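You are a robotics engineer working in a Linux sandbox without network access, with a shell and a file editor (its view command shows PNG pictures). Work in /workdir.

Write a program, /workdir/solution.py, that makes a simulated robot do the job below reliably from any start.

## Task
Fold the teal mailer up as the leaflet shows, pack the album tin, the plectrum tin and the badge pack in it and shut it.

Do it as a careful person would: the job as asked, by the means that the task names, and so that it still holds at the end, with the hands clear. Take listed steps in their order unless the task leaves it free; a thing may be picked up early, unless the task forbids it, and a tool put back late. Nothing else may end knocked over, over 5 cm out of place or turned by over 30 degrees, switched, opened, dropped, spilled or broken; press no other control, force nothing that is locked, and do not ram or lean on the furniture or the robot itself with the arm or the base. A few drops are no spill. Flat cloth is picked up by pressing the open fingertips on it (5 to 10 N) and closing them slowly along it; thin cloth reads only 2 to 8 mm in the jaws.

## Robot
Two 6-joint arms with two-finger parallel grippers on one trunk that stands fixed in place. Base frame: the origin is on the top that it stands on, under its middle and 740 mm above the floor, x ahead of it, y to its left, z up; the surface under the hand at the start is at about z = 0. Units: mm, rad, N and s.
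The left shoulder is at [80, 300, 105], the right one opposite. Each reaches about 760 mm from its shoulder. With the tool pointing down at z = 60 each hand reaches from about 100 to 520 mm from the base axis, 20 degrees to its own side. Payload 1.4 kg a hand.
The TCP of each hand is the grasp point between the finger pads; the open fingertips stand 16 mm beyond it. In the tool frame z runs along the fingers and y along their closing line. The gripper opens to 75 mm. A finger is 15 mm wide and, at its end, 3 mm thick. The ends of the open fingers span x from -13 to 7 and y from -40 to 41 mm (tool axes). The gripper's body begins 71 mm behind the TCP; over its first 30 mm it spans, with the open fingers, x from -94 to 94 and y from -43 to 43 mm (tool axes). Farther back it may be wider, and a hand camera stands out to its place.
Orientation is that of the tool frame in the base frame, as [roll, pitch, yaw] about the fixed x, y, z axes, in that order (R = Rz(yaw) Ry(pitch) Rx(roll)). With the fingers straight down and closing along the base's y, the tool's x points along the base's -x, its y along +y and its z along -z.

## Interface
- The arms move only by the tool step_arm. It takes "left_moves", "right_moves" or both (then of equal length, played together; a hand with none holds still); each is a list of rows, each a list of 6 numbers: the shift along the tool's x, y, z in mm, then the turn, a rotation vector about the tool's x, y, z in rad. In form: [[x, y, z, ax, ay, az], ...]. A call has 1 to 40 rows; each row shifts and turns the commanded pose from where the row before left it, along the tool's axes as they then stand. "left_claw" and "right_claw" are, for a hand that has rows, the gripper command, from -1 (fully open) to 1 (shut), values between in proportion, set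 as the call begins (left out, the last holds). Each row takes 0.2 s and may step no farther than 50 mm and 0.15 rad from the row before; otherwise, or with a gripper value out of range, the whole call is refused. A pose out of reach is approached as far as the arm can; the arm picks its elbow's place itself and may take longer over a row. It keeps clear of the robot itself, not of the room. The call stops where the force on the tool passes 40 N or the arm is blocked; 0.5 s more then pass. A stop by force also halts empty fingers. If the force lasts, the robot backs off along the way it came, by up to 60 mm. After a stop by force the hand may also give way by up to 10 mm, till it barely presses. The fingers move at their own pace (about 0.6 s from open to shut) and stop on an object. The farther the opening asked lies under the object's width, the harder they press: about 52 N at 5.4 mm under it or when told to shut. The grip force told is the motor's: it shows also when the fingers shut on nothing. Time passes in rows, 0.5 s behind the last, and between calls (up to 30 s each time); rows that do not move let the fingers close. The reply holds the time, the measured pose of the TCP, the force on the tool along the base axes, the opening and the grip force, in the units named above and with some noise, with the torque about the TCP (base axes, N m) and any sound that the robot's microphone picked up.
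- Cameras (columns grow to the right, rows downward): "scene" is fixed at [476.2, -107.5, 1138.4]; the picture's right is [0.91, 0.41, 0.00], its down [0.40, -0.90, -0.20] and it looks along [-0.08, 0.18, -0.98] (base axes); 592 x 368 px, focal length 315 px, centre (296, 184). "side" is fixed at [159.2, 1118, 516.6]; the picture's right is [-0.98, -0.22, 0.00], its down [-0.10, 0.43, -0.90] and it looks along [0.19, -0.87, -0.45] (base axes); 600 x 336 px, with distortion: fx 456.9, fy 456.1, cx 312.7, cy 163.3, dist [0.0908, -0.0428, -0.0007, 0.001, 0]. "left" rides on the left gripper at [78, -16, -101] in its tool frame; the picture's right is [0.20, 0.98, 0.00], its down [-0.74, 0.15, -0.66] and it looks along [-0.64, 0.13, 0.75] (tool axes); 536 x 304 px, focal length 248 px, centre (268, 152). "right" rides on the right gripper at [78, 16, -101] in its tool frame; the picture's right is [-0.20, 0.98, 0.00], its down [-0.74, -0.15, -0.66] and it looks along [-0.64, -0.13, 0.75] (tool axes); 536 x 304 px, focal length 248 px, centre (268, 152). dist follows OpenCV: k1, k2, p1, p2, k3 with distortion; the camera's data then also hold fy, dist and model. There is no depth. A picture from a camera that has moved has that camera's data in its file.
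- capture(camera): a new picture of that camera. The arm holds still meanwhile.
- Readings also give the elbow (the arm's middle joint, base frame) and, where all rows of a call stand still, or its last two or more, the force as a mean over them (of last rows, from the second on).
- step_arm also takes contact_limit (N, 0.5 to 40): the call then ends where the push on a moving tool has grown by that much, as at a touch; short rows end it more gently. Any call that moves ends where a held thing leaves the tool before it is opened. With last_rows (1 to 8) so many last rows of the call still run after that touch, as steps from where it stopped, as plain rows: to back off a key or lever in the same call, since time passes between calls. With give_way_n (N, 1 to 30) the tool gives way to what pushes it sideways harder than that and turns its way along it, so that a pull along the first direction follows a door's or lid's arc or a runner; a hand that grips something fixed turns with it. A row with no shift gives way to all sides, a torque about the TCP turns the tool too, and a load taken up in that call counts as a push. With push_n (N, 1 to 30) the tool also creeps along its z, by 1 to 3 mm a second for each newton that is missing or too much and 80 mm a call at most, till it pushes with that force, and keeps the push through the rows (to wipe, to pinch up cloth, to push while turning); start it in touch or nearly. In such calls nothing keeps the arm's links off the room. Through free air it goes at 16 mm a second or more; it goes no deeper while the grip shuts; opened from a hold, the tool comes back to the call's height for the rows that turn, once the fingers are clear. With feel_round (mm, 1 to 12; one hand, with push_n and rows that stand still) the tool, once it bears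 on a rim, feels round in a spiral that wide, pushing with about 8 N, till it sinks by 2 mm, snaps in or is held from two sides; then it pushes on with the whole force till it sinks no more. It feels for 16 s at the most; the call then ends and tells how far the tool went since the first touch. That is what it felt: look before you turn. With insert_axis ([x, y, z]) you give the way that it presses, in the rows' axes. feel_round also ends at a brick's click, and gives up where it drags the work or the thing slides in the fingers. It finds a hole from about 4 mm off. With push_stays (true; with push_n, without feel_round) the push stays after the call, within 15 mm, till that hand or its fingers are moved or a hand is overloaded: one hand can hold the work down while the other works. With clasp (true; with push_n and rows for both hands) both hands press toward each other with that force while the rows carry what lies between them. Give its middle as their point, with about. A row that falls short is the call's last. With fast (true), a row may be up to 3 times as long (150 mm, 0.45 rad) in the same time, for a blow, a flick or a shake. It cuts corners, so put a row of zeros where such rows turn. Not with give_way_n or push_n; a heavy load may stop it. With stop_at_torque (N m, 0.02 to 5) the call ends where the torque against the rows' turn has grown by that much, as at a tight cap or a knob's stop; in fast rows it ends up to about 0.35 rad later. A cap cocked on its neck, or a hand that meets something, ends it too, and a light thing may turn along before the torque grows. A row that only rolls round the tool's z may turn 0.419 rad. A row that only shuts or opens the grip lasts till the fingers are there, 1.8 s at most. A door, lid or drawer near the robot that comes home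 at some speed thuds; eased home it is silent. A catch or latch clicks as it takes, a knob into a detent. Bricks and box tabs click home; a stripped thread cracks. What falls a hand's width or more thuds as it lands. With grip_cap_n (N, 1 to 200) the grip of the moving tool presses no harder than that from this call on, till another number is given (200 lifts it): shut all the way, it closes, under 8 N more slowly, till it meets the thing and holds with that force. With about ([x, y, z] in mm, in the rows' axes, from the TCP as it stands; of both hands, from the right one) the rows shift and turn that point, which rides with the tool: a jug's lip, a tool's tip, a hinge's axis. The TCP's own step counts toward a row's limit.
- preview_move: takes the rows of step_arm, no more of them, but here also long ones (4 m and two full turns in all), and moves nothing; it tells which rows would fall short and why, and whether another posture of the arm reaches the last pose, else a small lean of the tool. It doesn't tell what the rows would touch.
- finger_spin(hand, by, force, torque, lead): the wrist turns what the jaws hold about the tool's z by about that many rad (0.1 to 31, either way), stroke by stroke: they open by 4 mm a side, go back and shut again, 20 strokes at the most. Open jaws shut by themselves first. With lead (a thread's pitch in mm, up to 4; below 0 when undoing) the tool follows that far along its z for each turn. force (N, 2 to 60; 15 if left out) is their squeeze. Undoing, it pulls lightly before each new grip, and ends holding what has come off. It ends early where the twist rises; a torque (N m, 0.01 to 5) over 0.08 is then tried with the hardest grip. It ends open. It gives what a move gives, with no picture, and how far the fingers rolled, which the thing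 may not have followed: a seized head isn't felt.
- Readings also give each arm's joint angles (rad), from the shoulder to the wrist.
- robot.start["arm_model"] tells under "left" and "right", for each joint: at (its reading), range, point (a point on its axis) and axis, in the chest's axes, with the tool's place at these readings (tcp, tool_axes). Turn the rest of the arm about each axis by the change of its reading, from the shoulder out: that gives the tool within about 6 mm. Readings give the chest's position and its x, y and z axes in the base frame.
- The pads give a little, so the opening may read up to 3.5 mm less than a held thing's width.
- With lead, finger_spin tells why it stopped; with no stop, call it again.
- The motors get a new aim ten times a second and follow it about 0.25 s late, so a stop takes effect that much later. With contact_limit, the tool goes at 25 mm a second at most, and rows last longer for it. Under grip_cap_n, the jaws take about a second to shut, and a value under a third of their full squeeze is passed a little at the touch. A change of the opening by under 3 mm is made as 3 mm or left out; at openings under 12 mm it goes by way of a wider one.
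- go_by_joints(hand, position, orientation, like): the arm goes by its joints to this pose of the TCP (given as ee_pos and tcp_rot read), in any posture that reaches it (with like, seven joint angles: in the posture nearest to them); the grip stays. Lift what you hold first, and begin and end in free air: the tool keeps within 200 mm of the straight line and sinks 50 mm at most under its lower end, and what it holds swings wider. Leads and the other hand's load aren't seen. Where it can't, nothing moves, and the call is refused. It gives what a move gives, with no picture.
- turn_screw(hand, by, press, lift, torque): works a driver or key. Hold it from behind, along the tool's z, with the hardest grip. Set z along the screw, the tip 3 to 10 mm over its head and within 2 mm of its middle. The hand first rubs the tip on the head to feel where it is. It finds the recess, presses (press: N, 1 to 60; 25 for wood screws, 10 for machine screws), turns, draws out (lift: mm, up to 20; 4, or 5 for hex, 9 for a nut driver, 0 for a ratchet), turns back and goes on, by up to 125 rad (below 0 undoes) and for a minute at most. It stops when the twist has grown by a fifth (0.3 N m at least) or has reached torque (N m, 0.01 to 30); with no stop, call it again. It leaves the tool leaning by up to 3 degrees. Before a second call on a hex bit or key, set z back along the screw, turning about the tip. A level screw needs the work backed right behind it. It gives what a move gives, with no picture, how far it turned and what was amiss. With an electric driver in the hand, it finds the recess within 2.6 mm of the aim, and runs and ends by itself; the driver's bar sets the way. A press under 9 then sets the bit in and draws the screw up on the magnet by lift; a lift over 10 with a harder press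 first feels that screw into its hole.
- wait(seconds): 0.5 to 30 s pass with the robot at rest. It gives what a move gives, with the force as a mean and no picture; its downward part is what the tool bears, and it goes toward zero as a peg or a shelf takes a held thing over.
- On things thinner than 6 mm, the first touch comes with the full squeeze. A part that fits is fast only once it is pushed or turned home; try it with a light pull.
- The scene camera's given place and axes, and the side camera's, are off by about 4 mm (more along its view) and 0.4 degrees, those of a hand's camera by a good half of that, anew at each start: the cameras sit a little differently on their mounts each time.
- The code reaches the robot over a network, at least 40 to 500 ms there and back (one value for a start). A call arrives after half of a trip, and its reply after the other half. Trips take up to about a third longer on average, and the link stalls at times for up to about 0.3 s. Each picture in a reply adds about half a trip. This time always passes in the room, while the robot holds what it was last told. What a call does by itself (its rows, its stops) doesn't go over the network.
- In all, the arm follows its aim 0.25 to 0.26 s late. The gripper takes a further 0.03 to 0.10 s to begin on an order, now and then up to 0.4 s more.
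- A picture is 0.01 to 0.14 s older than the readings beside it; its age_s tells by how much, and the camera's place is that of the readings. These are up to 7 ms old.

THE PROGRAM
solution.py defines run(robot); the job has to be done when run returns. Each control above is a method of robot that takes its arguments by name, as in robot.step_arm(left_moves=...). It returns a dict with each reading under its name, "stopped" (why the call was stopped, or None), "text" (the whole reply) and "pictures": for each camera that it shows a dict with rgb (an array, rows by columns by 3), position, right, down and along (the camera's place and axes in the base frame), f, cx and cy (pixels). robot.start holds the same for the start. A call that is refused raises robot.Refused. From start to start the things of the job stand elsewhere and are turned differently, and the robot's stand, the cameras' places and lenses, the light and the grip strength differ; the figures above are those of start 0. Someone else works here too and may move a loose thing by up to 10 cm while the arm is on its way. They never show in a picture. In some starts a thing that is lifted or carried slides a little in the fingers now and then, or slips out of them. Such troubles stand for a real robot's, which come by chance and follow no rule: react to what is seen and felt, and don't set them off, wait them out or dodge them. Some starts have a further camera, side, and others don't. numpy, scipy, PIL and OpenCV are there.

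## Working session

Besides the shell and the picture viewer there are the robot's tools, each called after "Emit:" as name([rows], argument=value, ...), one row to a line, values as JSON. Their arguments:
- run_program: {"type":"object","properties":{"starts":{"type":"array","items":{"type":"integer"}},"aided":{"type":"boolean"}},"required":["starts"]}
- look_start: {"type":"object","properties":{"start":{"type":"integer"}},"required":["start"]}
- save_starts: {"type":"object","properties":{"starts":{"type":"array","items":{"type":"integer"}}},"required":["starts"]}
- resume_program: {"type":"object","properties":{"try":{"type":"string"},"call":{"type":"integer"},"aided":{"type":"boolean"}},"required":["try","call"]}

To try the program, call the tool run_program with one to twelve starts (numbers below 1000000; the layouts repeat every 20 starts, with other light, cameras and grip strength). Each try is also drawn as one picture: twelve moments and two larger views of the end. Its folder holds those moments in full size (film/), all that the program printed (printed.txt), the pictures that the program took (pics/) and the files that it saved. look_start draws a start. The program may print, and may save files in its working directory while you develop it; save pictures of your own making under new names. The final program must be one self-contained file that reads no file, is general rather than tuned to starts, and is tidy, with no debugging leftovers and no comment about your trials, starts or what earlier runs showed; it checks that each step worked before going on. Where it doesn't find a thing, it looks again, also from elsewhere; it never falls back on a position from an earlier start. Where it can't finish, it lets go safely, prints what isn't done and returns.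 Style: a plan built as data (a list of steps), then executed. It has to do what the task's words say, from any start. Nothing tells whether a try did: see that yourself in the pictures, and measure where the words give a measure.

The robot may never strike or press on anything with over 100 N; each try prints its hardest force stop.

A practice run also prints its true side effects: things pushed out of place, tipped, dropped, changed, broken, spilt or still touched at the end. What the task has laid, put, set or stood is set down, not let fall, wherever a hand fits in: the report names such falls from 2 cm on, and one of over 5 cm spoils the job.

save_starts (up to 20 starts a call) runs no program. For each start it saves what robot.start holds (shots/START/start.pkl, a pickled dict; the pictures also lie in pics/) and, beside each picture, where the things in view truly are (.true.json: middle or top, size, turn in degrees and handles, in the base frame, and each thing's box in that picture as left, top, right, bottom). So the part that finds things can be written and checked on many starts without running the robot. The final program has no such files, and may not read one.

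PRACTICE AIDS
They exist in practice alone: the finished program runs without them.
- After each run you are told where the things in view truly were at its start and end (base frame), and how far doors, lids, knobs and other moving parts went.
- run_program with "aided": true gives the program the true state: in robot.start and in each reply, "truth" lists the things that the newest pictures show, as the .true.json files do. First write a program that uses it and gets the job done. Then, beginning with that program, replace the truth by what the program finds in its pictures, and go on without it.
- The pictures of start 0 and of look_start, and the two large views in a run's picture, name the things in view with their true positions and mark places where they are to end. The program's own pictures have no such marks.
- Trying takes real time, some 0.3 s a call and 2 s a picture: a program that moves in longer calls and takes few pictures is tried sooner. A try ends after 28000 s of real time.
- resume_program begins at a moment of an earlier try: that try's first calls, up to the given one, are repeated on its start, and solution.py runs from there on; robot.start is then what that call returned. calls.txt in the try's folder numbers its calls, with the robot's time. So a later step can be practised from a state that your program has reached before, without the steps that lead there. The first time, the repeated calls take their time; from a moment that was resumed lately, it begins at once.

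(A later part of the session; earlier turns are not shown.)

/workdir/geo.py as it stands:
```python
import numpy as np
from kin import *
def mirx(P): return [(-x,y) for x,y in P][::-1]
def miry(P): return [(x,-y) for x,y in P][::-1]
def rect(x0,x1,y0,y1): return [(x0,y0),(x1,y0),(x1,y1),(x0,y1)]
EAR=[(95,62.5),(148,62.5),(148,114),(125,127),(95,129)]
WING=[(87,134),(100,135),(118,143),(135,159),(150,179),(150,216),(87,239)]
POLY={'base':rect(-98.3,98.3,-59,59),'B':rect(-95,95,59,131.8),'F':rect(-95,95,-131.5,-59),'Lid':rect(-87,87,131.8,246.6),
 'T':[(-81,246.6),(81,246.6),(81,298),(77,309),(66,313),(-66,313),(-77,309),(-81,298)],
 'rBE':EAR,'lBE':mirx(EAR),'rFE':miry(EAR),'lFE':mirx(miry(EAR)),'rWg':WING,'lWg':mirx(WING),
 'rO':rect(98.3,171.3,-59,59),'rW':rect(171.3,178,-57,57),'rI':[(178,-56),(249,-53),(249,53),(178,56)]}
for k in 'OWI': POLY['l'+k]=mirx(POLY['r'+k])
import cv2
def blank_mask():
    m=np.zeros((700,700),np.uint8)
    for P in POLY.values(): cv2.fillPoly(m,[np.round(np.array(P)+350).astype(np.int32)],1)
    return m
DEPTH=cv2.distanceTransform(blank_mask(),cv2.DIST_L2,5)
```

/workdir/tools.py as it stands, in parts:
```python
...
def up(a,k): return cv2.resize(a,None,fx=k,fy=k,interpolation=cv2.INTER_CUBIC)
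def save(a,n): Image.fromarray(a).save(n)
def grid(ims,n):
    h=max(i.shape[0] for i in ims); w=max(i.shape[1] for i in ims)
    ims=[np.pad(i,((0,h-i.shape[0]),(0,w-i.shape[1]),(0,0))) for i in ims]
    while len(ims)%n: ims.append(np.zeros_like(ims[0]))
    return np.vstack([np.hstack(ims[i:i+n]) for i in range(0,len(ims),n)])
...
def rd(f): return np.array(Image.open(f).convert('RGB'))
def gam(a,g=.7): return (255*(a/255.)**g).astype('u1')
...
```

Emit:
resume_program(try="022_start0", call=77, aided=true)

```text
start 0: the program ran to its end; ended at 180 s after 45 calls; force stops 0; side effects: none; picture: runs/025_start0/film.png
truly, at the start (base frame, mm): teal mailer middle [213.0, 84.0, 2.0], turned -88.0 degrees; album tin middle [390.0, -226.0, 8.0], turned -145.0 degrees; teal mailer inside top [217.0, 84.0, 3.0], turned -88.0 degrees; plectrum tin middle [542.0, -287.0, 8.0], turned -101.0 degrees; badge pack middle [487.0, -135.0, 8.0], turned 1.0 degrees; teal mailer left lid wing middle [398.0, 205.0, 2.0], turned to 0.0 degrees (shut 90.0, open 0.0); teal mailer left back ear middle [302.0, 209.0, 2.0], turned to 0.0 degrees (shut 90.0, open 0.0); teal mailer left inner wall middle [205.0, 298.0, 2.0], turned to 0.0 degrees (shut 90.0, open 0.0); teal mailer left wall top middle [206.0, 259.0, 2.0], turned to 0.0 degrees (shut 90.0, open 0.0); teal mailer lid middle [402.0, 91.0, 2.0], turned to -0.0 degrees (shut 90.0, open 0.0); teal mailer left outer wall middle [208.0, 219.0, 2.0], turned to -0.0 degrees (shut 90.0, open 0.0); teal mailer tuck flap middle [492.0, 94.0, 2.0], turned to -0.0 degrees (shut 90.0, open 0.0); teal mailer back wall middle [308.0, 87.0, 2.0], turned to -0.0 degrees (shut 90.0, open 0.0); teal mailer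 right inner wall middle [220.0, -130.0, 2.0], turned to 0.0 degrees (shut 90.0, open 0.0); teal mailer right lid wing middle [406.0, -23.0, 2.0], turned to 0.0 degrees (shut 90.0, open 0.0); teal mailer right wall top middle [219.0, -91.0, 2.0], turned to 0.0 degrees (shut 90.0, open 0.0)
truly, at the end (base frame, mm): teal mailer middle [342.0, -86.0, 2.0], turned -4.0 degrees; album tin middle [231.0, -420.0, 8.0], turned -180.0 degrees; teal mailer inside top [342.0, -82.0, 3.0], turned -4.0 degrees; plectrum tin middle [437.0, -417.0, 8.0], turned -177.0 degrees; badge pack middle [333.0, -421.0, 8.0], turned 0.0 degrees; teal mailer left wall top middle [168.0, -74.0, 2.0], turned to 1.1 degrees (shut 90.0, open 0.0); teal mailer left inner wall middle [129.0, -71.0, 2.0], turned to -0.0 degrees (shut 90.0, open 0.0); teal mailer left outer wall middle [207.0, -77.0, 2.0], turned to -0.0 degrees (shut 90.0, open 0.0); teal mailer left back ear middle [226.0, -4.0, 34.0], turned to -0.9 degrees (shut 90.0, open 0.0); teal mailer lid middle [350.0, 20.0, 123.0], turned to 5.1 degrees (shut 90.0, open 0.0); teal mailer left lid wing middle [236.0, 28.0, 123.0], turned to 0.2 degrees (shut 90.0, open 0.0); teal mailer left front ear middle [216.0, -147.0, 35.0], turned to -1.0 degrees (shut 90.0, open 0.0); teal mailer back wall middle [347.0, -13.0, 35.0], turned to 66.2 degrees (shut 90.0, open 0.0); teal mailer tuck flap middle [351.0, 42.0, 210.0], turned to 12.9 degrees (shut 90.0, open 0.0); teal mailer right lid wing middle [464.0, 12.0, 123.0], turned to 0.3 degrees (shut 90.0, open 0.0); teal mailer front wall middle [337.0, -156.0, 36.0], turned to 73.4 degrees (shut 90.0, open 0.0)
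truly, parts that move: teal mailer left lid wing turns from 90 (shut) to 0 (open) degrees: 0 at the start, 0 to 0.2 on the way, 0.2 at the end; teal mailer left back ear turns from 90 (shut) to 0 (open) degrees: 0 at the start, -3.8 to 0.3 on the way, -0.9 at the end; teal mailer left inner wall turns from 90 (shut) to 0 (open) degrees: 0 at the start, 0 to 0 on the way, -0 at the end; teal mailer left wall top turns from 90 (shut) to 0 (open) degrees: 0 at the start, -0.1 to 1.2 on the way, 1.1 at the end; teal mailer lid turns from 90 (shut) to 0 (open) degrees: -0 at the start, -0 to 18.2 on the way, 5.1 at the end; teal mailer left outer wall turns from 90 (shut) to 0 (open) degrees: -0 at the start, -0.1 to 0.4 on the way, -0 at the end; teal mailer tuck flap turns from 90 (shut) to 0 (open) degrees: -0 at the start, -0 to 21.7 on the way, 12.9 at the end; teal mailer back wall turns from 90 (shut) to 0 (open) degrees: -0 at the start, -0 to 138.2 on the way, 66.2 at the end
hold l [-28.4  34.2   2.8] F[-2.5  1.2 18.6]  | 341,-93,2 -3 t0
front wall N13 (-4, -8) z0 -0.9 d 0.0 a0 -0.0 F[ -0.1 -13.    7.7] | 0.8 | 10: 5.4 d-6 | 18: 11.0 d-7 | 26: 14.9 d-7 | 34: 25.7 d-8 | 45: 39.7 d-6 rest 14.0  342,-83,2 -4 t0
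under r [ -25.9 -122.2    3. ] F[ 0.6 -4.   0.1] F=14 | 342,-83,2 -4 t0
(25, 40, 55) r [-25.8 -95.   45.1] F[ 1.9 -5.5 -3.2] F=53 | 342,-83,2 -4 t1
(70, 85) r [-26.2 -67.4  56.2] F[ 2.1 -4.2 -1.6] F=82 | 342,-83,3 -4 t1
(100, 110, 120) r [-25.8 -36.3  51.8] F[ 0.6 -4.   1.6] F=113 | 342,-83,2 -4 t0
(130, 140) r [-25.7 -19.7  41.6] F[ 0.  -3.4  3.1] F=132 | 342,-83,2 -4 t0
(150,) r [-25.8 -15.8  37.6] F[-0.8 -5.7  4.7] F=137 lFE=-4 rFE=-4 | 342,-83,2 -4 t0
(160,) r [-25.8 -12.5  33.7] F[-1.5 -5.7  9.3] F=142 lFE=-12 rFE=-12 | 342,-83,2 -4 t0
rest r [ -26.6 -118.9   96.2] F[-2.2  1.5 -2. ] F=74 | 342,-83,2 -4 t0
hold r [-165.4   18.     6.4] F[-1.1  0.8 19.9] F=74 T=12 | 342,-84,2 -4 t0
under l [-54.5 304.7   1.4] F[ 4.   6.  -0.5] F=74 T=15 lW=1 | 341,-86,2 -4 t0
(25, 233) l [-54.2 276.9  88.6] F[ 1.7  3.1 -2.4] B=11 F=74 Lid=11 T=22 lW=1 | 341,-86,2 -4 t0
(55, 222) l [-56.2 191.7 174.6] F[-3.2  3.2 -2.7] B=36 F=74 Lid=18 T=22 lW=1 | 341,-86,2 -4 t0
(100, 210) l [-59.5  27.9 214.8] F[-4.9  5.2 -3. ] B=83 F=73 Lid=16 T=18 lW=1 | 341,-86,2 -4 t0
(90, 62) l [-54.3  52.1  84.5] F[3.1 1.  4. ] B=87 F=73 Lid=6 T=13 lW=1 | 341,-86,2 -4 t0
(120, 60) l [-56.3  30.7  62.1] F[-3.7  4.6  1.4] B=106 F=73 Lid=6 T=13 lW=1 | 341,-86,2 -4 t0
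(140, 60) l [-56.9  16.1  47.6] F[-4.6  5.   2.9] B=126 F=73 Lid=6 T=13 lW=1 | 341,-86,2 -4 t0
(150, 60) l [-57.3  11.1  41.2] F[-1.6  4.4  5.3] B=135 F=73 Lid=6 T=13 lW=1 | 341,-86,2 -4 t0
(160, 60) l [-57.5   9.5  38.8] F[-2.6  6.6 10.1] B=138 F=73 Lid=6 T=13 lBE=-4 lW=1 rBE=-3 | 341,-86,2 -4 t0
rest l [-57.7 150.3  84.1] F[-0.4 -1.5 -2.6] B=67 F=73 Lid=5 T=13 lW=1 | 341,-86,2 -4 t0
B=66 F=73 Lid=5 T=13 lW=1 | 342,-86,2 -4 t0
```

```bash
cd /workdir; ls; echo ------; cat lib.py; echo ------; cat ops.py
```

```text
__pycache__
geo.py
kin.py
lib.py
ops.py
pics
runs
shots
solution.py
start0
tmp
tools.py
------
import numpy as np, time, pickle, glob, os
from kin import *
np.set_printoptions(precision=1,suppress=True,linewidth=170)
def rpy(a): return Rot.from_euler('xyz',a).as_matrix()
H=('left','right')
def rz(d): return rv([0,0,np.radians(d)])
SHORT={'back wall':'B','front wall':'F','lid':'Lid','tuck flap':'T'}
for s_,n_ in (('left','l'),('right','r')):
    for a_,b_ in (('back ear','BE'),('front ear','FE'),('outer wall','O'),('wall top','W'),('inner wall','I'),('lid wing','Wg')): SHORT[s_+' '+a_]=n_+b_
def things(r): return {t['name']:t for t in r.get('truth',[])}
def angs(r,only=None):
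    T=things(r); m=T.get('teal mailer')
    return ' '.join(f"{v}={T['teal mailer '+k]['now']:.0f}" for k,v in SHORT.items() if 'teal mailer '+k in T and (v in only.split() if only else abs(T['teal mailer '+k]['now'])>1))+(f" | {m['centre'][0]:.0f},{m['centre'][1]:.0f},{m['centre'][2]:.0f} {m['yaw']:.0f} t{m['tilt']}" if m else '')
def mframe(r):
    m=things(r)['teal mailer']; return np.array(m['centre'])*[1,1,0],rz(m['yaw'])
def tipat(p,R,off=(0,0,16)): return np.array(p,float)-R@np.array(off,float),R
def tilt(az,deg):
    a=np.radians(az); t=np.radians(deg); return np.array([np.cos(a)*np.sin(t),np.sin(a)*np.sin(t),-np.cos(t)])
def ori(cam,fwd=0,side=0):
    """camera (tool +x) toward azimuth cam; fingers point fwd deg away from the camera side, and side deg toward tool +y"""
    a=np.radians(cam); x=np.array([np.cos(a),np.sin(a),0]); z=np.array([0,0,-1.])
    R=np.column_stack([x,np.cross(z,x),z])
    return R@rv([-np.radians(side),0,0])@rv([0,-np.radians(fwd),0])
def aim(cam,px,py):
    """fingers point px deg toward +X and py deg toward +Y; camera toward azimuth cam"""
    z=unit([np.tan(np.radians(px)),np.tan(np.radians(py)),-1]); a=np.radians(cam)
    y=np.cross([0,0,-1],[np.cos(a),np.sin(a),0]); return frame(z,y)
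CAM={'left':(np.array([78,-16,-101.]),np.array([[.2,.98,0],[-.74,.15,-.66],[-.64,.13,.75]]).T),
     'right':(np.array([78,16,-101.]),np.array([[-.2,.98,0],[-.74,-.15,-.66],[-.64,-.13,.75]]).T)}
def orth(M):
    U,_,V=np.linalg.svd(M); return U@V
def campose(h,eye,along,down=(0,0,1)):
    a=unit(along); d=np.array(down,float); d=unit(d-a*(a@d)); C=np.column_stack([np.cross(d,a),d,a])
    R=C@orth(CAM[h][1]).T
    return np.array(eye)-R@CAM[h][0],R
class Bot:
    def __init__(s,robot,src=None):
        s.r=robot; s.last=robot.start; s.st={}
        am=robot.start.get('arm_model') or pickle.load(open('/workdir/shots/0/start.pkl','rb'))['arm_model']
        s.kin={h:Kin(am[h]) for h in H}
        s.cmd={h:s.meas(h) for h in H}; s.log=[]
        if s.last['t']>0:
            f=glob.glob(f'/workdir/runs/{src}_*/state.pkl')[0]
            s.log=[x for x in pickle.load(open(f,'rb')) if x[0]<=s.last['t']+.01]
            s.cmd,s.st=dict(s.log[-1][1]),dict(s.log[-1][2])
        s.qc={h:s.kin[h].ik(*s.cmd[h],s.q(h))[0] for h in H}
    def save(s):
        s.log.append((s.last['t'],dict(s.cmd),dict(s.st))); pickle.dump(s.log,open('state.pkl','wb'))
    def meas(s,h): return np.array(s.last[h+'_ee_pos']),rpy(s.last[h+'_tcp_rot'])
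    def q(s,h): return np.array(s.last[h+'_joint angles'])[[0,1,3,4,5,6]]
    def solve(s,h,p,R):
        K=s.kin[h]; best=None
        for q0 in [s.qc[h]]+[np.r_[s.qc[h][:5],a] for a in (0,-1.5,1.5)]+[K.at]:
            q,e=K.ik(np.array(p,float),R,q0)
            if best is None or e<best[1]: best=(q,e)
            if e<.5: break
        if best[1]>1: print('IK',h,'%.0f'%best[1],np.array(p),K.margin(best[0]))
        return best[0]
    def path(s,h,way,step,astep,joint):
        p,R=s.cmd[h]; out=[]; K=s.kin[h]
        for (p1,R1) in way:
            p1=np.array(p1,float); q1=s.solve(h,p1,R1)
            if joint:
                q0=s.qc[h]; n=1
                while True:
                    P=[K.fk(q0+(q1-q0)*i/n) for i in range(n+1)]
                    if all(np.linalg.norm(a[0]-b[0])<=step and np.linalg.norm(logR(a[1].T@b[1]))<=astep for a,b in zip(P,P[1:])): break
                    n+=1+n//6
                out+=P[1:]
            else:
                w=logR(R.T@R1); n=max(1,int(np.ceil(max(np.linalg.norm(p1-p)/step,np.linalg.norm(w)/astep))))
                out+=[(p+(p1-p)*i/n,R@rv(w*i/n)) for i in range(1,n+1)]
            p,R=out[-1]; s.qc[h]=q1
        return out
    def move(s,left=None,right=None,step=30,astep=.13,hold=0,joint=False,**kw):
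        P={h:s.path(h,w,step,astep,joint) for h,w in zip(H,(left,right)) if w is not None}
        n=max(map(len,P.values()))+hold
        for h in P: P[h]+=[P[h][-1]]*(n-len(P[h]))
        for i in range(0,n,40):
            rows={}
            for h in P:
                r=rows[h+'_moves']=[]
                for p1,R1 in P[h][i:i+40]:
                    p,R=s.cmd[h]; r.append([float(x) for x in (*(R.T@(p1-p)),*logR(R.T@R1))]); s.cmd[h]=(p1,R1)
            s.last=s.r.step_arm(**rows,**kw)
            with open('data.pkl','ab') as f_: pickle.dump([(h,s.cmd[h],s.meas(h),s.q(h),s.last[h+'_wrist_force'],s.last[h+'_wrist_torque']) for h in P],f_)
            ex=[l for l in s.last['text'].split('\n') if not l.startswith(('t:','left_','right_','chest','left joints','right joints'))]
            if ex: print('NOTE',s.last['t'],ex)
            if s.last['stopped'] or 'short' in s.last['text']:
                for h in P: s.cmd[h]=s.meas(h); s.qc[h]=s.q(h)
                s.save(); raise RuntimeError('stopped %s'%s.last['stopped'])
        s.save(); return s.last
    def go(s,left=None,right=None,**kw): return s.move(left,right,joint=True,step=45,astep=.145,**kw)
    def see(s,cam='scene'):
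        r=s.r.capture(camera=cam); s.last={**s.last,**r}; return r
    def show(s,h,tag=''):
        p,R=s.meas(h); pc,Rc=s.cmd[h]
        print(tag,h,'t',s.last['t'],'p',p,'err',p-pc,'aerr',np.degrees(logR(R@Rc.T)),'F',np.array(s.last[h+'_wrist_force']),'w',s.last[h+'_gripper_width'])
KJ=np.array([80,80,80,10,10,10.])
def loaded(b,h,pose,F,off=(0,0,16)):
    """commanded pose that puts the tool at pose while its tip pushes with F"""
    p,R=pose; K=b.kin[h]; q=b.solve(h,p,R); J=K.jac(q); Jt=(J[:3]+np.cross(J[3:].T,R@np.array(off,float)).T)/1000
    return K.fk(q+Jt.T@np.array(F,float)/KJ)
------
from lib import *
from geo import *
J1={'left':np.array([60,300.]),'right':np.array([60,-300.])}
HUB=np.array([0,52.,0])
def wrap(a): return (a+180)%360-180
def natural(h,p,lean=15):
    d=np.array(p[:2])-J1[h]; return ori(np.degrees(np.arctan2(-d[1],-d[0])),lean)
def pose_of(b):
    m=things(b.see())['teal mailer']; return np.array(m['centre'])*[1,1,0],m['yaw']
def tipz(b,h):
    p,R=b.meas(h); return (p+R@[0,0,16])
SITES=[]
for sx in (1,-1):
    for p,n,cone in [((249,0),(1,0),20),((148,-90),(1,0),20),((148,90),(1,0),20),((150,197),(1,0),15),((81,278),(1,0),20),((45,-131.5),(0,-1),22),((35,313),(0,1),22),
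                     ((148,58),(1,1),50),((148,-58),(1,-1),50),((86,243),(.55,.83),40)]:
        SITES.append((np.array([p[0]*sx,p[1],0.]),unit([n[0]*sx,n[1],0]),cone))
def stroke(b,c,yaw,c2,yaw2,hub=HUB):
    n=max(2,int(abs(yaw2-yaw)/5),int(np.linalg.norm(c2-c)/12)); h0=c+rz(yaw)@hub; h1=c2+rz(yaw2)@hub
    path=[(h0+(h1-h0)*f-rz(yaw+(yaw2-yaw)*f)@hub,rz(yaw+(yaw2-yaw)*f)) for f in np.linspace(0,1,n+1)]
    trk=lambda p: np.array([cc+M@p for cc,M in path])
    def cost(h,W):
        r=np.linalg.norm(W[:,:2]-J1[h],axis=1)
        return max(r.max()-400,0)+max(200-r.min(),0)*2+max(140-W[:,0].min(),0)*2
    best=None
    for A in SITES:
        for B in SITES:
            if A is B: continue
            u=unit(A[0]-B[0])
            if u@A[1]<np.cos(np.radians(A[2])) or -u@B[1]<np.cos(np.radians(B[2])): continue
            Wa,Wb=trk(A[0]),trk(B[0]); sep=(Wa[:,1]-Wb[:,1]).min()
            t=cost('left',Wa)+cost('right',Wb)+max(150-sep,0)*4+abs(np.cross(u,hub-A[0])[2])*.1+(A[2]<30)*10+(B[2]<30)*10
            if best is None or t<best[0]: best=(t,A,B,u)
    t,A,B,u=best; S={'left':A,'right':B}; U={'left':u,'right':-u}
    print('sites',A[0],B[0],t)
    R={h:natural(h,trk(S[h][0])[n//2],8+max(0,np.linalg.norm(trk(S[h][0])[:,:2]-J1[h],axis=1).max()-410)*.2) for h in H}
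    out={h:trk(S[h][0]+S[h][1]*(28 if S[h][2]>30 else 20)) for h in H}
    inn={h:trk(S[h][0]-U[h]*16) for h in H}
    at=lambda h,p,z: tipat(p+[0,0,z],R[h])
    b.go(**{h:[at(h,out[h][0],35)] for h in H},left_claw=1,right_claw=1)
    b.move(**{h:[at(h,out[h][0],-10)] for h in H},step=10)
    z={h:tipz(b,h)[2]-5 for h in H}
    b.move(**{h:[at(h,inn[h][0],z[h])] for h in H},step=10)
    print('z',z,[(rz(-yaw)@(tipz(b,h)-c),np.array(b.last[h+'_wrist_force'])) for h in H])
    b.move(**{h:[at(h,inn[h][k],z[h]) for k in range(1,n+1)] for h in H},hold=1)
    print('end',[(rz(-yaw2)@(tipz(b,h)-c2),np.array(b.last[h+'_wrist_force'])) for h in H])
    b.move(**{h:[at(h,out[h][n],z[h]+3),at(h,out[h][n],40)] for h in H},step=20)
def park(b):
    T=things(b.see()); K=b.kin['right']
    for name,spot in [('album tin',(230,-420)),('badge pack',(330,-420)),('plectrum tin',(430,-420))]:
        if name not in T: print('missing',name); continue
        t=T[name]; best=None
        for flip in (0,180):
            for fwd in range(-10,41,5):
                R=ori(t['yaw']+flip,fwd); p=np.array([*t['centre'][:2],4.])
                q,e=K.ik(*tipat(p+[0,0,50],R)); sc=min(K.margin(q).min(),.15)-abs(fwd)*.002-e
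                if best is None or sc>best[0]: best=(sc,R,fwd)
        _,R,fwd=best
        b.go(right=[tipat(p+[0,0,50],R)],right_claw=-1); b.move(right=[tipat(p,R)],step=15); b.move(right=[tipat(p,R)],right_claw=1,hold=2)
        R2=ori(180,fwd); p2=np.array([*spot,5.])
        b.move(right=[tipat(p+[0,0,40],R)]); b.go(right=[tipat(p2+[0,0,40],R2)]); b.move(right=[tipat(p2,R2)],step=15)
        b.move(right=[tipat(p2,R2)],right_claw=-1,hold=2); b.move(right=[tipat(p2+[0,0,60],R2)])
def bring(b,hub2,yaw2):
    for it in range(7):
        c,yaw=pose_of(b); d=wrap(yaw2-yaw); h=c+rz(yaw)@HUB; print('pose',c,yaw,'hub',h)
        if abs(d)<4 and np.linalg.norm(h-hub2)<12: return
        t=0 if np.linalg.norm(h-hub2)>50 else d/np.ceil(max(1,abs(d))/62)
        stroke(b,c,yaw,hub2-rz(yaw+t)@HUB,yaw+t)
class Loc:
    """moves given in the mailer's frame"""
    def __init__(s,b):
        s.b=b; s.c,s.yaw=pose_of(b); s.M=rz(s.yaw)
    def at(s,p,R,off=(0,0,16)): return tipat(s.c+s.M@np.array(p,float),s.M@R,off)
    def tip(s,h,off=(0,0,16)):
        p,R=s.b.meas(h); return s.M.T@(p+R@np.array(off,float)-s.c)
    def F(s,h): return s.M.T@np.array(s.b.last[h+'_wrist_force'])
    def rep(s,tag,*hs):
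        print(tag,*[f"{h[0]} {s.tip(h)} F{s.F(h)}" for h in hs],angs(s.b.last))
def rx(d): return rv([np.radians(d),0,0])
def ry(d): return rv([0,np.radians(d),0])
Z=np.array([0,0,1.])
def lean(u,t,cam):
    """fingers point t deg toward horizontal direction u"""
    return rv(np.cross(-Z,unit(u))*np.radians(t))@ori(cam)
def hold(L,h,p,R,N=22,claw=1):
    b=L.b; p=np.array([p[0],p[1],3.]); b.go(**{h:[L.at(p+40*Z,R)],h+'_claw':claw})
    b.move(**{h:[L.at(p+2*Z,R),loaded(b,h,L.at(p,R),-N*Z)]},step=10); b.st[h+'_up']=[L.at(p+3*Z,R),L.at(p+45*Z,R)]
def unhold(L,h): L.b.move(**{h:L.b.st[h+'_up']},step=20)
def edge_lift(L,h,hinge,u,length,cam,N,tilts,name,angles=(8,14,20,26,32,40)):
    b=L.b; hinge=np.array(hinge,float); u=np.array(u,float); e=hinge+u*length
    R=lambda t: lean(-u,t,cam)
    P=lambda p,t,F: loaded(b,h,L.at(p,R(t)),L.M@np.array(F,float))
    t0,t1=tilts
    b.go(**{h:[L.at(e+15*u+35*Z,R(t0))],h+'_claw':1}); b.move(**{h:[P(e+15*u-3*Z,t0,-5*Z)]},step=10); z0=L.tip(h)[2]
    A=lambda: things(b.last)['teal mailer '+name]['now']
    b.move(**{h:[P(e+3*u+z0*Z,t0,-N*u-6*Z)]},step=10); s=f'{name} N{N} {tilts} z0 {z0:.1f} d {(L.tip(h)-e)@u:.1f} a0 {A()} F{L.F(h)}'
    b.move(**{h:[P(e+3*u+(z0+3)*Z,t0,-N*u+1*Z)]},step=3); s+=f' | {A()}'
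    for a in angles:
        c,n=np.cos(np.radians(a)),np.sin(np.radians(a)); v=u*c+Z*n; w=Z*c-u*n
        b.move(**{h:[P(hinge+v*length+3*u+z0*Z,t0+(t1-t0)*a/40,-N*v+w*(1.5+.08*a))]},step=4)
        d=np.linalg.norm(L.tip(h)-hinge)-length; s+=f' | {a}: {A()} d{d:.0f}'
        if d<-15: break
    b.move(**{h:[L.at(e+20*u+(L.tip(h)[2]+3)*Z,R(t0))]},step=15)
    print(s,'rest',A(),angs(b.last).split('|')[1]); return A()
def cs(a): return np.cos(np.radians(a)),np.sin(np.radians(a))
def arcp(hinge,u,r,a,back=4):
    c,n=cs(a); v=u*c+Z*n; w=Z*c-u*n
    return np.array(hinge,float)+1.5*Z+v*r-w*back,w
```

```bash
cd /workdir; cat solution.py; echo -----; cat geo.py; echo -----; cat kin.py; echo -----; cat tools.py; ls runs; ls runs/025*; cat runs/025*/printed.txt | tail -60
```

```text
import sys
sys.path.insert(0,'/workdir')
from ops import *
def run(robot):
    b=Bot(robot,'022'); L=Loc(b); at=L.at
    b.go(right=[L.at((-40,-170,60),ori(180))])
    RH=lean([0,-1,0],25,170)
    hold(L,'left',(-25,28),RH,19); L.rep('hold','left')
    for i in range(4):
        L=Loc(b)
        if edge_lift(L,'right',(-25,-59,0),(0,-1,0),72.5,180,13,(-4,-8),'front wall',(10,18,26,34,45))>8: break
    L=Loc(b); at=L.at
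    u=np.array([0,-1.,0]); hg=(-25,-59,0); R=lean(-u,45,180); h='right'
    b.go(right=[at((-25,-150,25),R)]); b.move(right=[at((-25,-145,4),R),at((-25,-119,5),R)],step=10); L.rep('under',h)
    for aa in ((25,40,55),(70,85),(100,110,120),(130,140),(150,),(160,)):
        b.move(right=[loaded(b,h,at(arcp(hg,u,58,a)[0],R),L.M@arcp(hg,u,58,a)[1]*4) for a in aa],step=12); L.rep(aa,h)
    b.move(right=[at((-25,-30,45),R),at((-25,-70,70),R),at((-25,-120,100),R)],step=15); L.rep('rest',h)
    unhold(L,'left')
    L=Loc(b); at=L.at
    R=lean(u,50,180)
    b.go(left=[at((-25,150,90),RH),at((-60,335,60),R)]); 
    RH=lean([1,0,0],25,-90); b.go(right=[at((-190,-130,100),RH),at((-190,-10,90),RH)])
    hold(L,'right',(-160,15),RH,18); L.rep('hold','right')
    u=-u; hg=(-55,59,0); h='left'
    b.move(left=[at((-55,330,5),R),at((-55,298,6),R)],step=12); L.rep('under',h)
    for aa in ([(8,238),(16,236),(25,233)],[(35,230),(45,226),(55,222)],[(65,218),(80,214),(100,210)],[(95,150),(92,100),(90,62)],[(105,60),(120,60)],[(130,60),(140,60)],[(150,60)],[(160,60)]):
        b.move(left=[loaded(b,h,at(arcp(hg,u,r,a)[0],R),L.M@arcp(hg,u,r,a)[1]*240/r) for a,r in aa],step=20); L.rep(aa[-1],h)
    b.see('side')
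    b.move(left=[at((-55,30,45),R),at((-55,70,70),R),at((-55,150,90),R)],step=15); L.rep('rest',h)
    unhold(L,'right')
    b.see('side'); print(angs(b.see()))
-----
import numpy as np
from kin import *
def mirx(P): return [(-x,y) for x,y in P][::-1]
def miry(P): return [(x,-y) for x,y in P][::-1]
def rect(x0,x1,y0,y1): return [(x0,y0),(x1,y0),(x1,y1),(x0,y1)]
EAR=[(95,62.5),(148,62.5),(148,114),(125,127),(95,129)]
WING=[(87,134),(100,135),(118,143),(135,159),(150,179),(150,216),(87,239)]
POLY={'base':rect(-98.3,98.3,-59,59),'B':rect(-95,95,59,131.8),'F':rect(-95,95,-131.5,-59),'Lid':rect(-87,87,131.8,246.6),
 'T':[(-81,246.6),(81,246.6),(81,298),(77,309),(66,313),(-66,313),(-77,309),(-81,298)],
 'rBE':EAR,'lBE':mirx(EAR),'rFE':miry(EAR),'lFE':mirx(miry(EAR)),'rWg':WING,'lWg':mirx(WING),
 'rO':rect(98.3,171.3,-59,59),'rW':rect(171.3,178,-57,57),'rI':[(178,-56),(249,-53),(249,53),(178,56)]}
for k in 'OWI': POLY['l'+k]=mirx(POLY['r'+k])
import cv2
def blank_mask():
    m=np.zeros((700,700),np.uint8)
    for P in POLY.values(): cv2.fillPoly(m,[np.round(np.array(P)+350).astype(np.int32)],1)
    return m
DEPTH=cv2.distanceTransform(blank_mask(),cv2.DIST_L2,5)
-----
import numpy as np
from scipy.spatial.transform import Rotation as Rot
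def rv(v): return Rot.from_rotvec(v).as_matrix()
def logR(R): return Rot.from_matrix(R).as_rotvec()
def unit(v):
    v=np.asarray(v,float); return v/np.linalg.norm(v)
def rodr(a,t):
    K=np.array([[0,-a[2],a[1]],[a[2],0,-a[0]],[-a[1],a[0],0]]); return np.eye(3)+np.sin(t)*K+(1-np.cos(t))*K@K
class Kin:
    def __init__(s,m,chest=(0,0,105)):
        k=[0,1,3,4,5,6]
        s.at=np.array(m['at'])[k]; s.rng=np.array(m['range'])[k]
        s.pt=np.array(m['point'])[k]+chest; s.ax=np.array([unit(m['axis'][i]) for i in k])
        s.tcp=np.array(m['tcp'])+chest
        U,_,V=np.linalg.svd(np.array(m['tool_axes']).T); s.R0=U@V
    def fk(s,q,full=False):
        R=np.eye(3); t=np.zeros(3); P=[];A=[]
        for i in range(6):
            P.append(R@s.pt[i]+t); A.append(R@s.ax[i])
            r=rodr(s.ax[i],q[i]-s.at[i]); t=t+R@(s.pt[i]-r@s.pt[i]); R=R@r
        p=R@s.tcp+t; Rt=R@s.R0
        if full: return p,Rt,np.array(P),np.array(A)
        return p,Rt
    def jac(s,q):
        p,R,P,A=s.fk(q,True); return np.vstack([np.cross(A,p-P).T,A.T])
    def ik(s,p,R,q=None,lim=True):
        q=s.at.copy() if q is None else np.array(q,float)
        for it in range(60):
            p0,R0,P,A=s.fk(q,True)
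            e=np.r_[p-p0,200*logR(R@R0.T)]
            if np.abs(e).max()<.05: break
            J=np.vstack([np.cross(A,p0-P).T,200*A.T])
            d=J.T@np.linalg.solve(J@J.T+25*np.eye(6),e)
            q=q+d*min(1,.4/np.abs(d).max())
            if lim: q=np.clip(q,s.rng[:,0],s.rng[:,1])
        return q,np.linalg.norm(e)
    def margin(s,q): return np.minimum(q-s.rng[:,0],s.rng[:,1]-q)
def frame(z,y):
    z=unit(z); y=np.asarray(y,float); y=unit(y-z*(y@z)); return np.column_stack([np.cross(y,z),y,z])
-----
import pickle, json, numpy as np, cv2
from PIL import Image
def load(s): return pickle.load(open(f'/workdir/shots/{s}/start.pkl','rb'))
def truth(s,c='scene'): return json.load(open(f'/workdir/shots/{s}/pics/000_{c}.true.json'))['things']
def up(a,k): return cv2.resize(a,None,fx=k,fy=k,interpolation=cv2.INTER_CUBIC)
def save(a,n): Image.fromarray(a).save(n)
def grid(ims,n):
    h=max(i.shape[0] for i in ims); w=max(i.shape[1] for i in ims)
    ims=[np.pad(i,((0,h-i.shape[0]),(0,w-i.shape[1]),(0,0))) for i in ims]
    while len(ims)%n: ims.append(np.zeros_like(ims[0]))
    return np.vstack([np.hstack(ims[i:i+n]) for i in range(0,len(ims),n)])
import glob
def lastrun(): return sorted(glob.glob('/workdir/runs/*'))[-1]
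def pics(run=None,cam=''):
    run=run or lastrun()
    return [x for x in sorted(glob.glob(run+'/pics/*'+cam+'.png')) if '/000_' not in x]
def rd(f): return np.array(Image.open(f).convert('RGB'))
def gam(a,g=.7): return (255*(a/255.)**g).astype('u1')
def proj(p,P):
    d=P-p['position']; x=d@p['right']; y=d@p['down']; z=d@p['along']
    return p['cx']-.5+p['f']*x/z, p['cy']-.5+p['f']*y/z
002_start0
003_start0
004_start0
005_start0
006_start0
007_start0
008_start5
009_start5
010_start0
011_start0
012_start0
013_start0
014_start0
015_start0
016_start0
017_start0
018_start0
019_start0
020_start0
021_start0
022_start0
023_start0
024_start0
025_start0
calls.txt
data.pkl
film
film.png
pics
printed.txt
solution.py
state.pkl
hold l [-28.4  34.2   2.8] F[-2.5  1.2 18.6]  | 341,-93,2 -3 t0
front wall N13 (-4, -8) z0 -0.9 d 0.0 a0 -0.0 F[ -0.1 -13.    7.7] | 0.8 | 10: 5.4 d-6 | 18: 11.0 d-7 | 26: 14.9 d-7 | 34: 25.7 d-8 | 45: 39.7 d-6 rest 14.0  342,-83,2 -4 t0
under r [ -25.9 -122.2    3. ] F[ 0.6 -4.   0.1] F=14 | 342,-83,2 -4 t0
(25, 40, 55) r [-25.8 -95.   45.1] F[ 1.9 -5.5 -3.2] F=53 | 342,-83,2 -4 t1
(70, 85) r [-26.2 -67.4  56.2] F[ 2.1 -4.2 -1.6] F=82 | 342,-83,3 -4 t1
(100, 110, 120) r [-25.8 -36.3  51.8] F[ 0.6 -4.   1.6] F=113 | 342,-83,2 -4 t0
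(130, 140) r [-25.7 -19.7  41.6] F[ 0.  -3.4  3.1] F=132 | 342,-83,2 -4 t0
(150,) r [-25.8 -15.8  37.6] F[-0.8 -5.7  4.7] F=137 lFE=-4 rFE=-4 | 342,-83,2 -4 t0
(160,) r [-25.8 -12.5  33.7] F[-1.5 -5.7  9.3] F=142 lFE=-12 rFE=-12 | 342,-83,2 -4 t0
rest r [ -26.6 -118.9   96.2] F[-2.2  1.5 -2. ] F=74 | 342,-83,2 -4 t0
hold r [-165.4   18.     6.4] F[-1.1  0.8 19.9] F=74 T=12 | 342,-84,2 -4 t0
under l [-54.5 304.7   1.4] F[ 4.   6.  -0.5] F=74 T=15 lW=1 | 341,-86,2 -4 t0
(25, 233) l [-54.2 276.9  88.6] F[ 1.7  3.1 -2.4] B=11 F=74 Lid=11 T=22 lW=1 | 341,-86,2 -4 t0
(55, 222) l [-56.2 191.7 174.6] F[-3.2  3.2 -2.7] B=36 F=74 Lid=18 T=22 lW=1 | 341,-86,2 -4 t0
(100, 210) l [-59.5  27.9 214.8] F[-4.9  5.2 -3. ] B=83 F=73 Lid=16 T=18 lW=1 | 341,-86,2 -4 t0
(90, 62) l [-54.3  52.1  84.5] F[3.1 1.  4. ] B=87 F=73 Lid=6 T=13 lW=1 | 341,-86,2 -4 t0
(120, 60) l [-56.3  30.7  62.1] F[-3.7  4.6  1.4] B=106 F=73 Lid=6 T=13 lW=1 | 341,-86,2 -4 t0
(140, 60) l [-56.9  16.1  47.6] F[-4.6  5.   2.9] B=126 F=73 Lid=6 T=13 lW=1 | 341,-86,2 -4 t0
(150, 60) l [-57.3  11.1  41.2] F[-1.6  4.4  5.3] B=135 F=73 Lid=6 T=13 lW=1 | 341,-86,2 -4 t0
(160, 60) l [-57.5   9.5  38.8] F[-2.6  6.6 10.1] B=138 F=73 Lid=6 T=13 lBE=-4 lW=1 rBE=-3 | 341,-86,2 -4 t0
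rest l [-57.7 150.3  84.1] F[-0.4 -1.5 -2.6] B=67 F=73 Lid=5 T=13 lW=1 | 341,-86,2 -4 t0
B=66 F=73 Lid=5 T=13 lW=1 | 342,-86,2 -4 t0
```

```bash
cd /workdir; ls runs/025_start0/pics runs/025_start0/film; cat runs/025_start0/calls.txt | tail -40; ls start0 start0/pics pics tmp
```

```text
runs/025_start0/film:
00_109s.png
01_112s.png
02_120s.png
03_126s.png
04_134s.png
05_134s.png
06_141s.png
07_150s.png
08_150s.png
09_171s.png
10_180s.png
11_180s.png

runs/025_start0/pics:
102_scene.json
102_scene.png
107_scene.json
107_scene.png
120_scene.json
120_scene.png
133_scene.json
133_scene.png
149_side.json
149_side.png
152_side.json
152_side.png
153_scene.json
153_scene.png
83 120.6 s step_arm
84 122.2 s step_arm
85 124.3 s step_arm
86 126.1 s step_arm
87 127.3 s step_arm
88 128.4 s step_arm
89 129.6 s step_arm
90 130.8 s step_arm
91 131.9 s step_arm
92 133.9 s step_arm
93 134.0 s capture
94 136.2 s step_arm
95 137.9 s step_arm
96 139.9 s step_arm
97 141.4 s step_arm
98 142.8 s step_arm
99 143.7 s step_arm
100 144.5 s step_arm
101 145.3 s step_arm
102 148.0 s step_arm
103 150.2 s step_arm
104 150.3 s capture
105 152.9 s step_arm
106 157.1 s step_arm
107 158.0 s step_arm
108 160.4 s step_arm
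109 162.6 s step_arm
110 164.3 s step_arm
111 166.3 s step_arm
112 168.7 s step_arm
113 171.1 s step_arm
114 172.0 s step_arm
115 173.0 s step_arm
116 173.8 s step_arm
117 174.5 s step_arm
118 174.6 s capture
119 177.8 s step_arm
120 179.6 s step_arm
121 179.6 s capture
122 179.7 s capture
pics:

start0:
pics

start0/pics:
000_left.json
000_left.png
000_right.json
000_right.png
000_scene.json
000_scene.png
000_side.json
000_side.png

tmp:
a.png
b.png
c.png
fitk.py
reach2.py
rect.py
```

View /workdir/runs/025_start0/film.png

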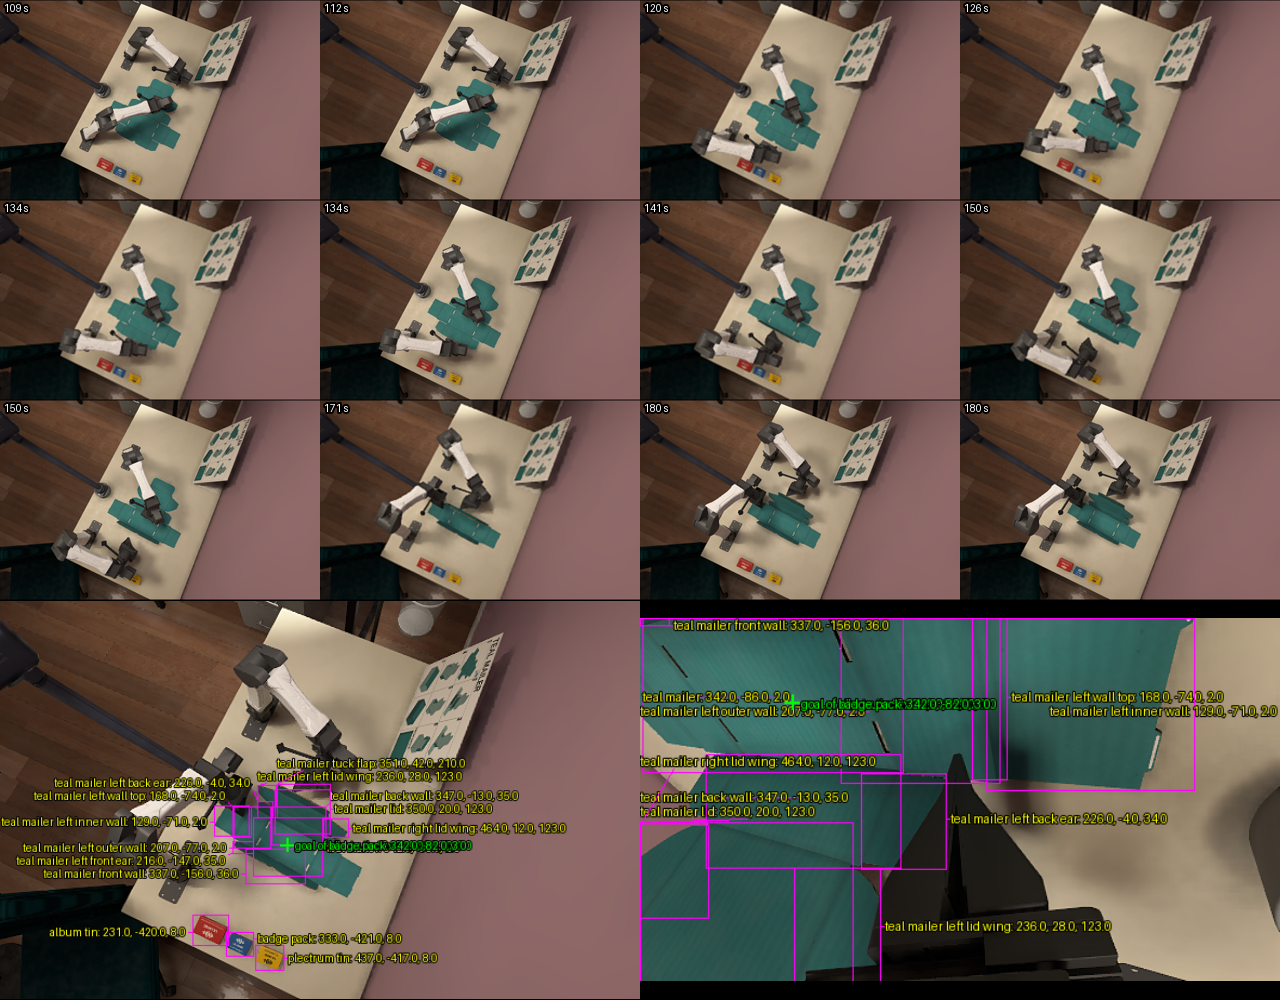

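```bash
cd /workdir; python -c "
from tools import *
a=[up(gam(rd(f)),2) for f in ['runs/025_start0/pics/149_side.png','runs/025_start0/pics/152_side.png']]
save(grid(a,1),'tmp/a.png')"
```

```text
(no output)
```

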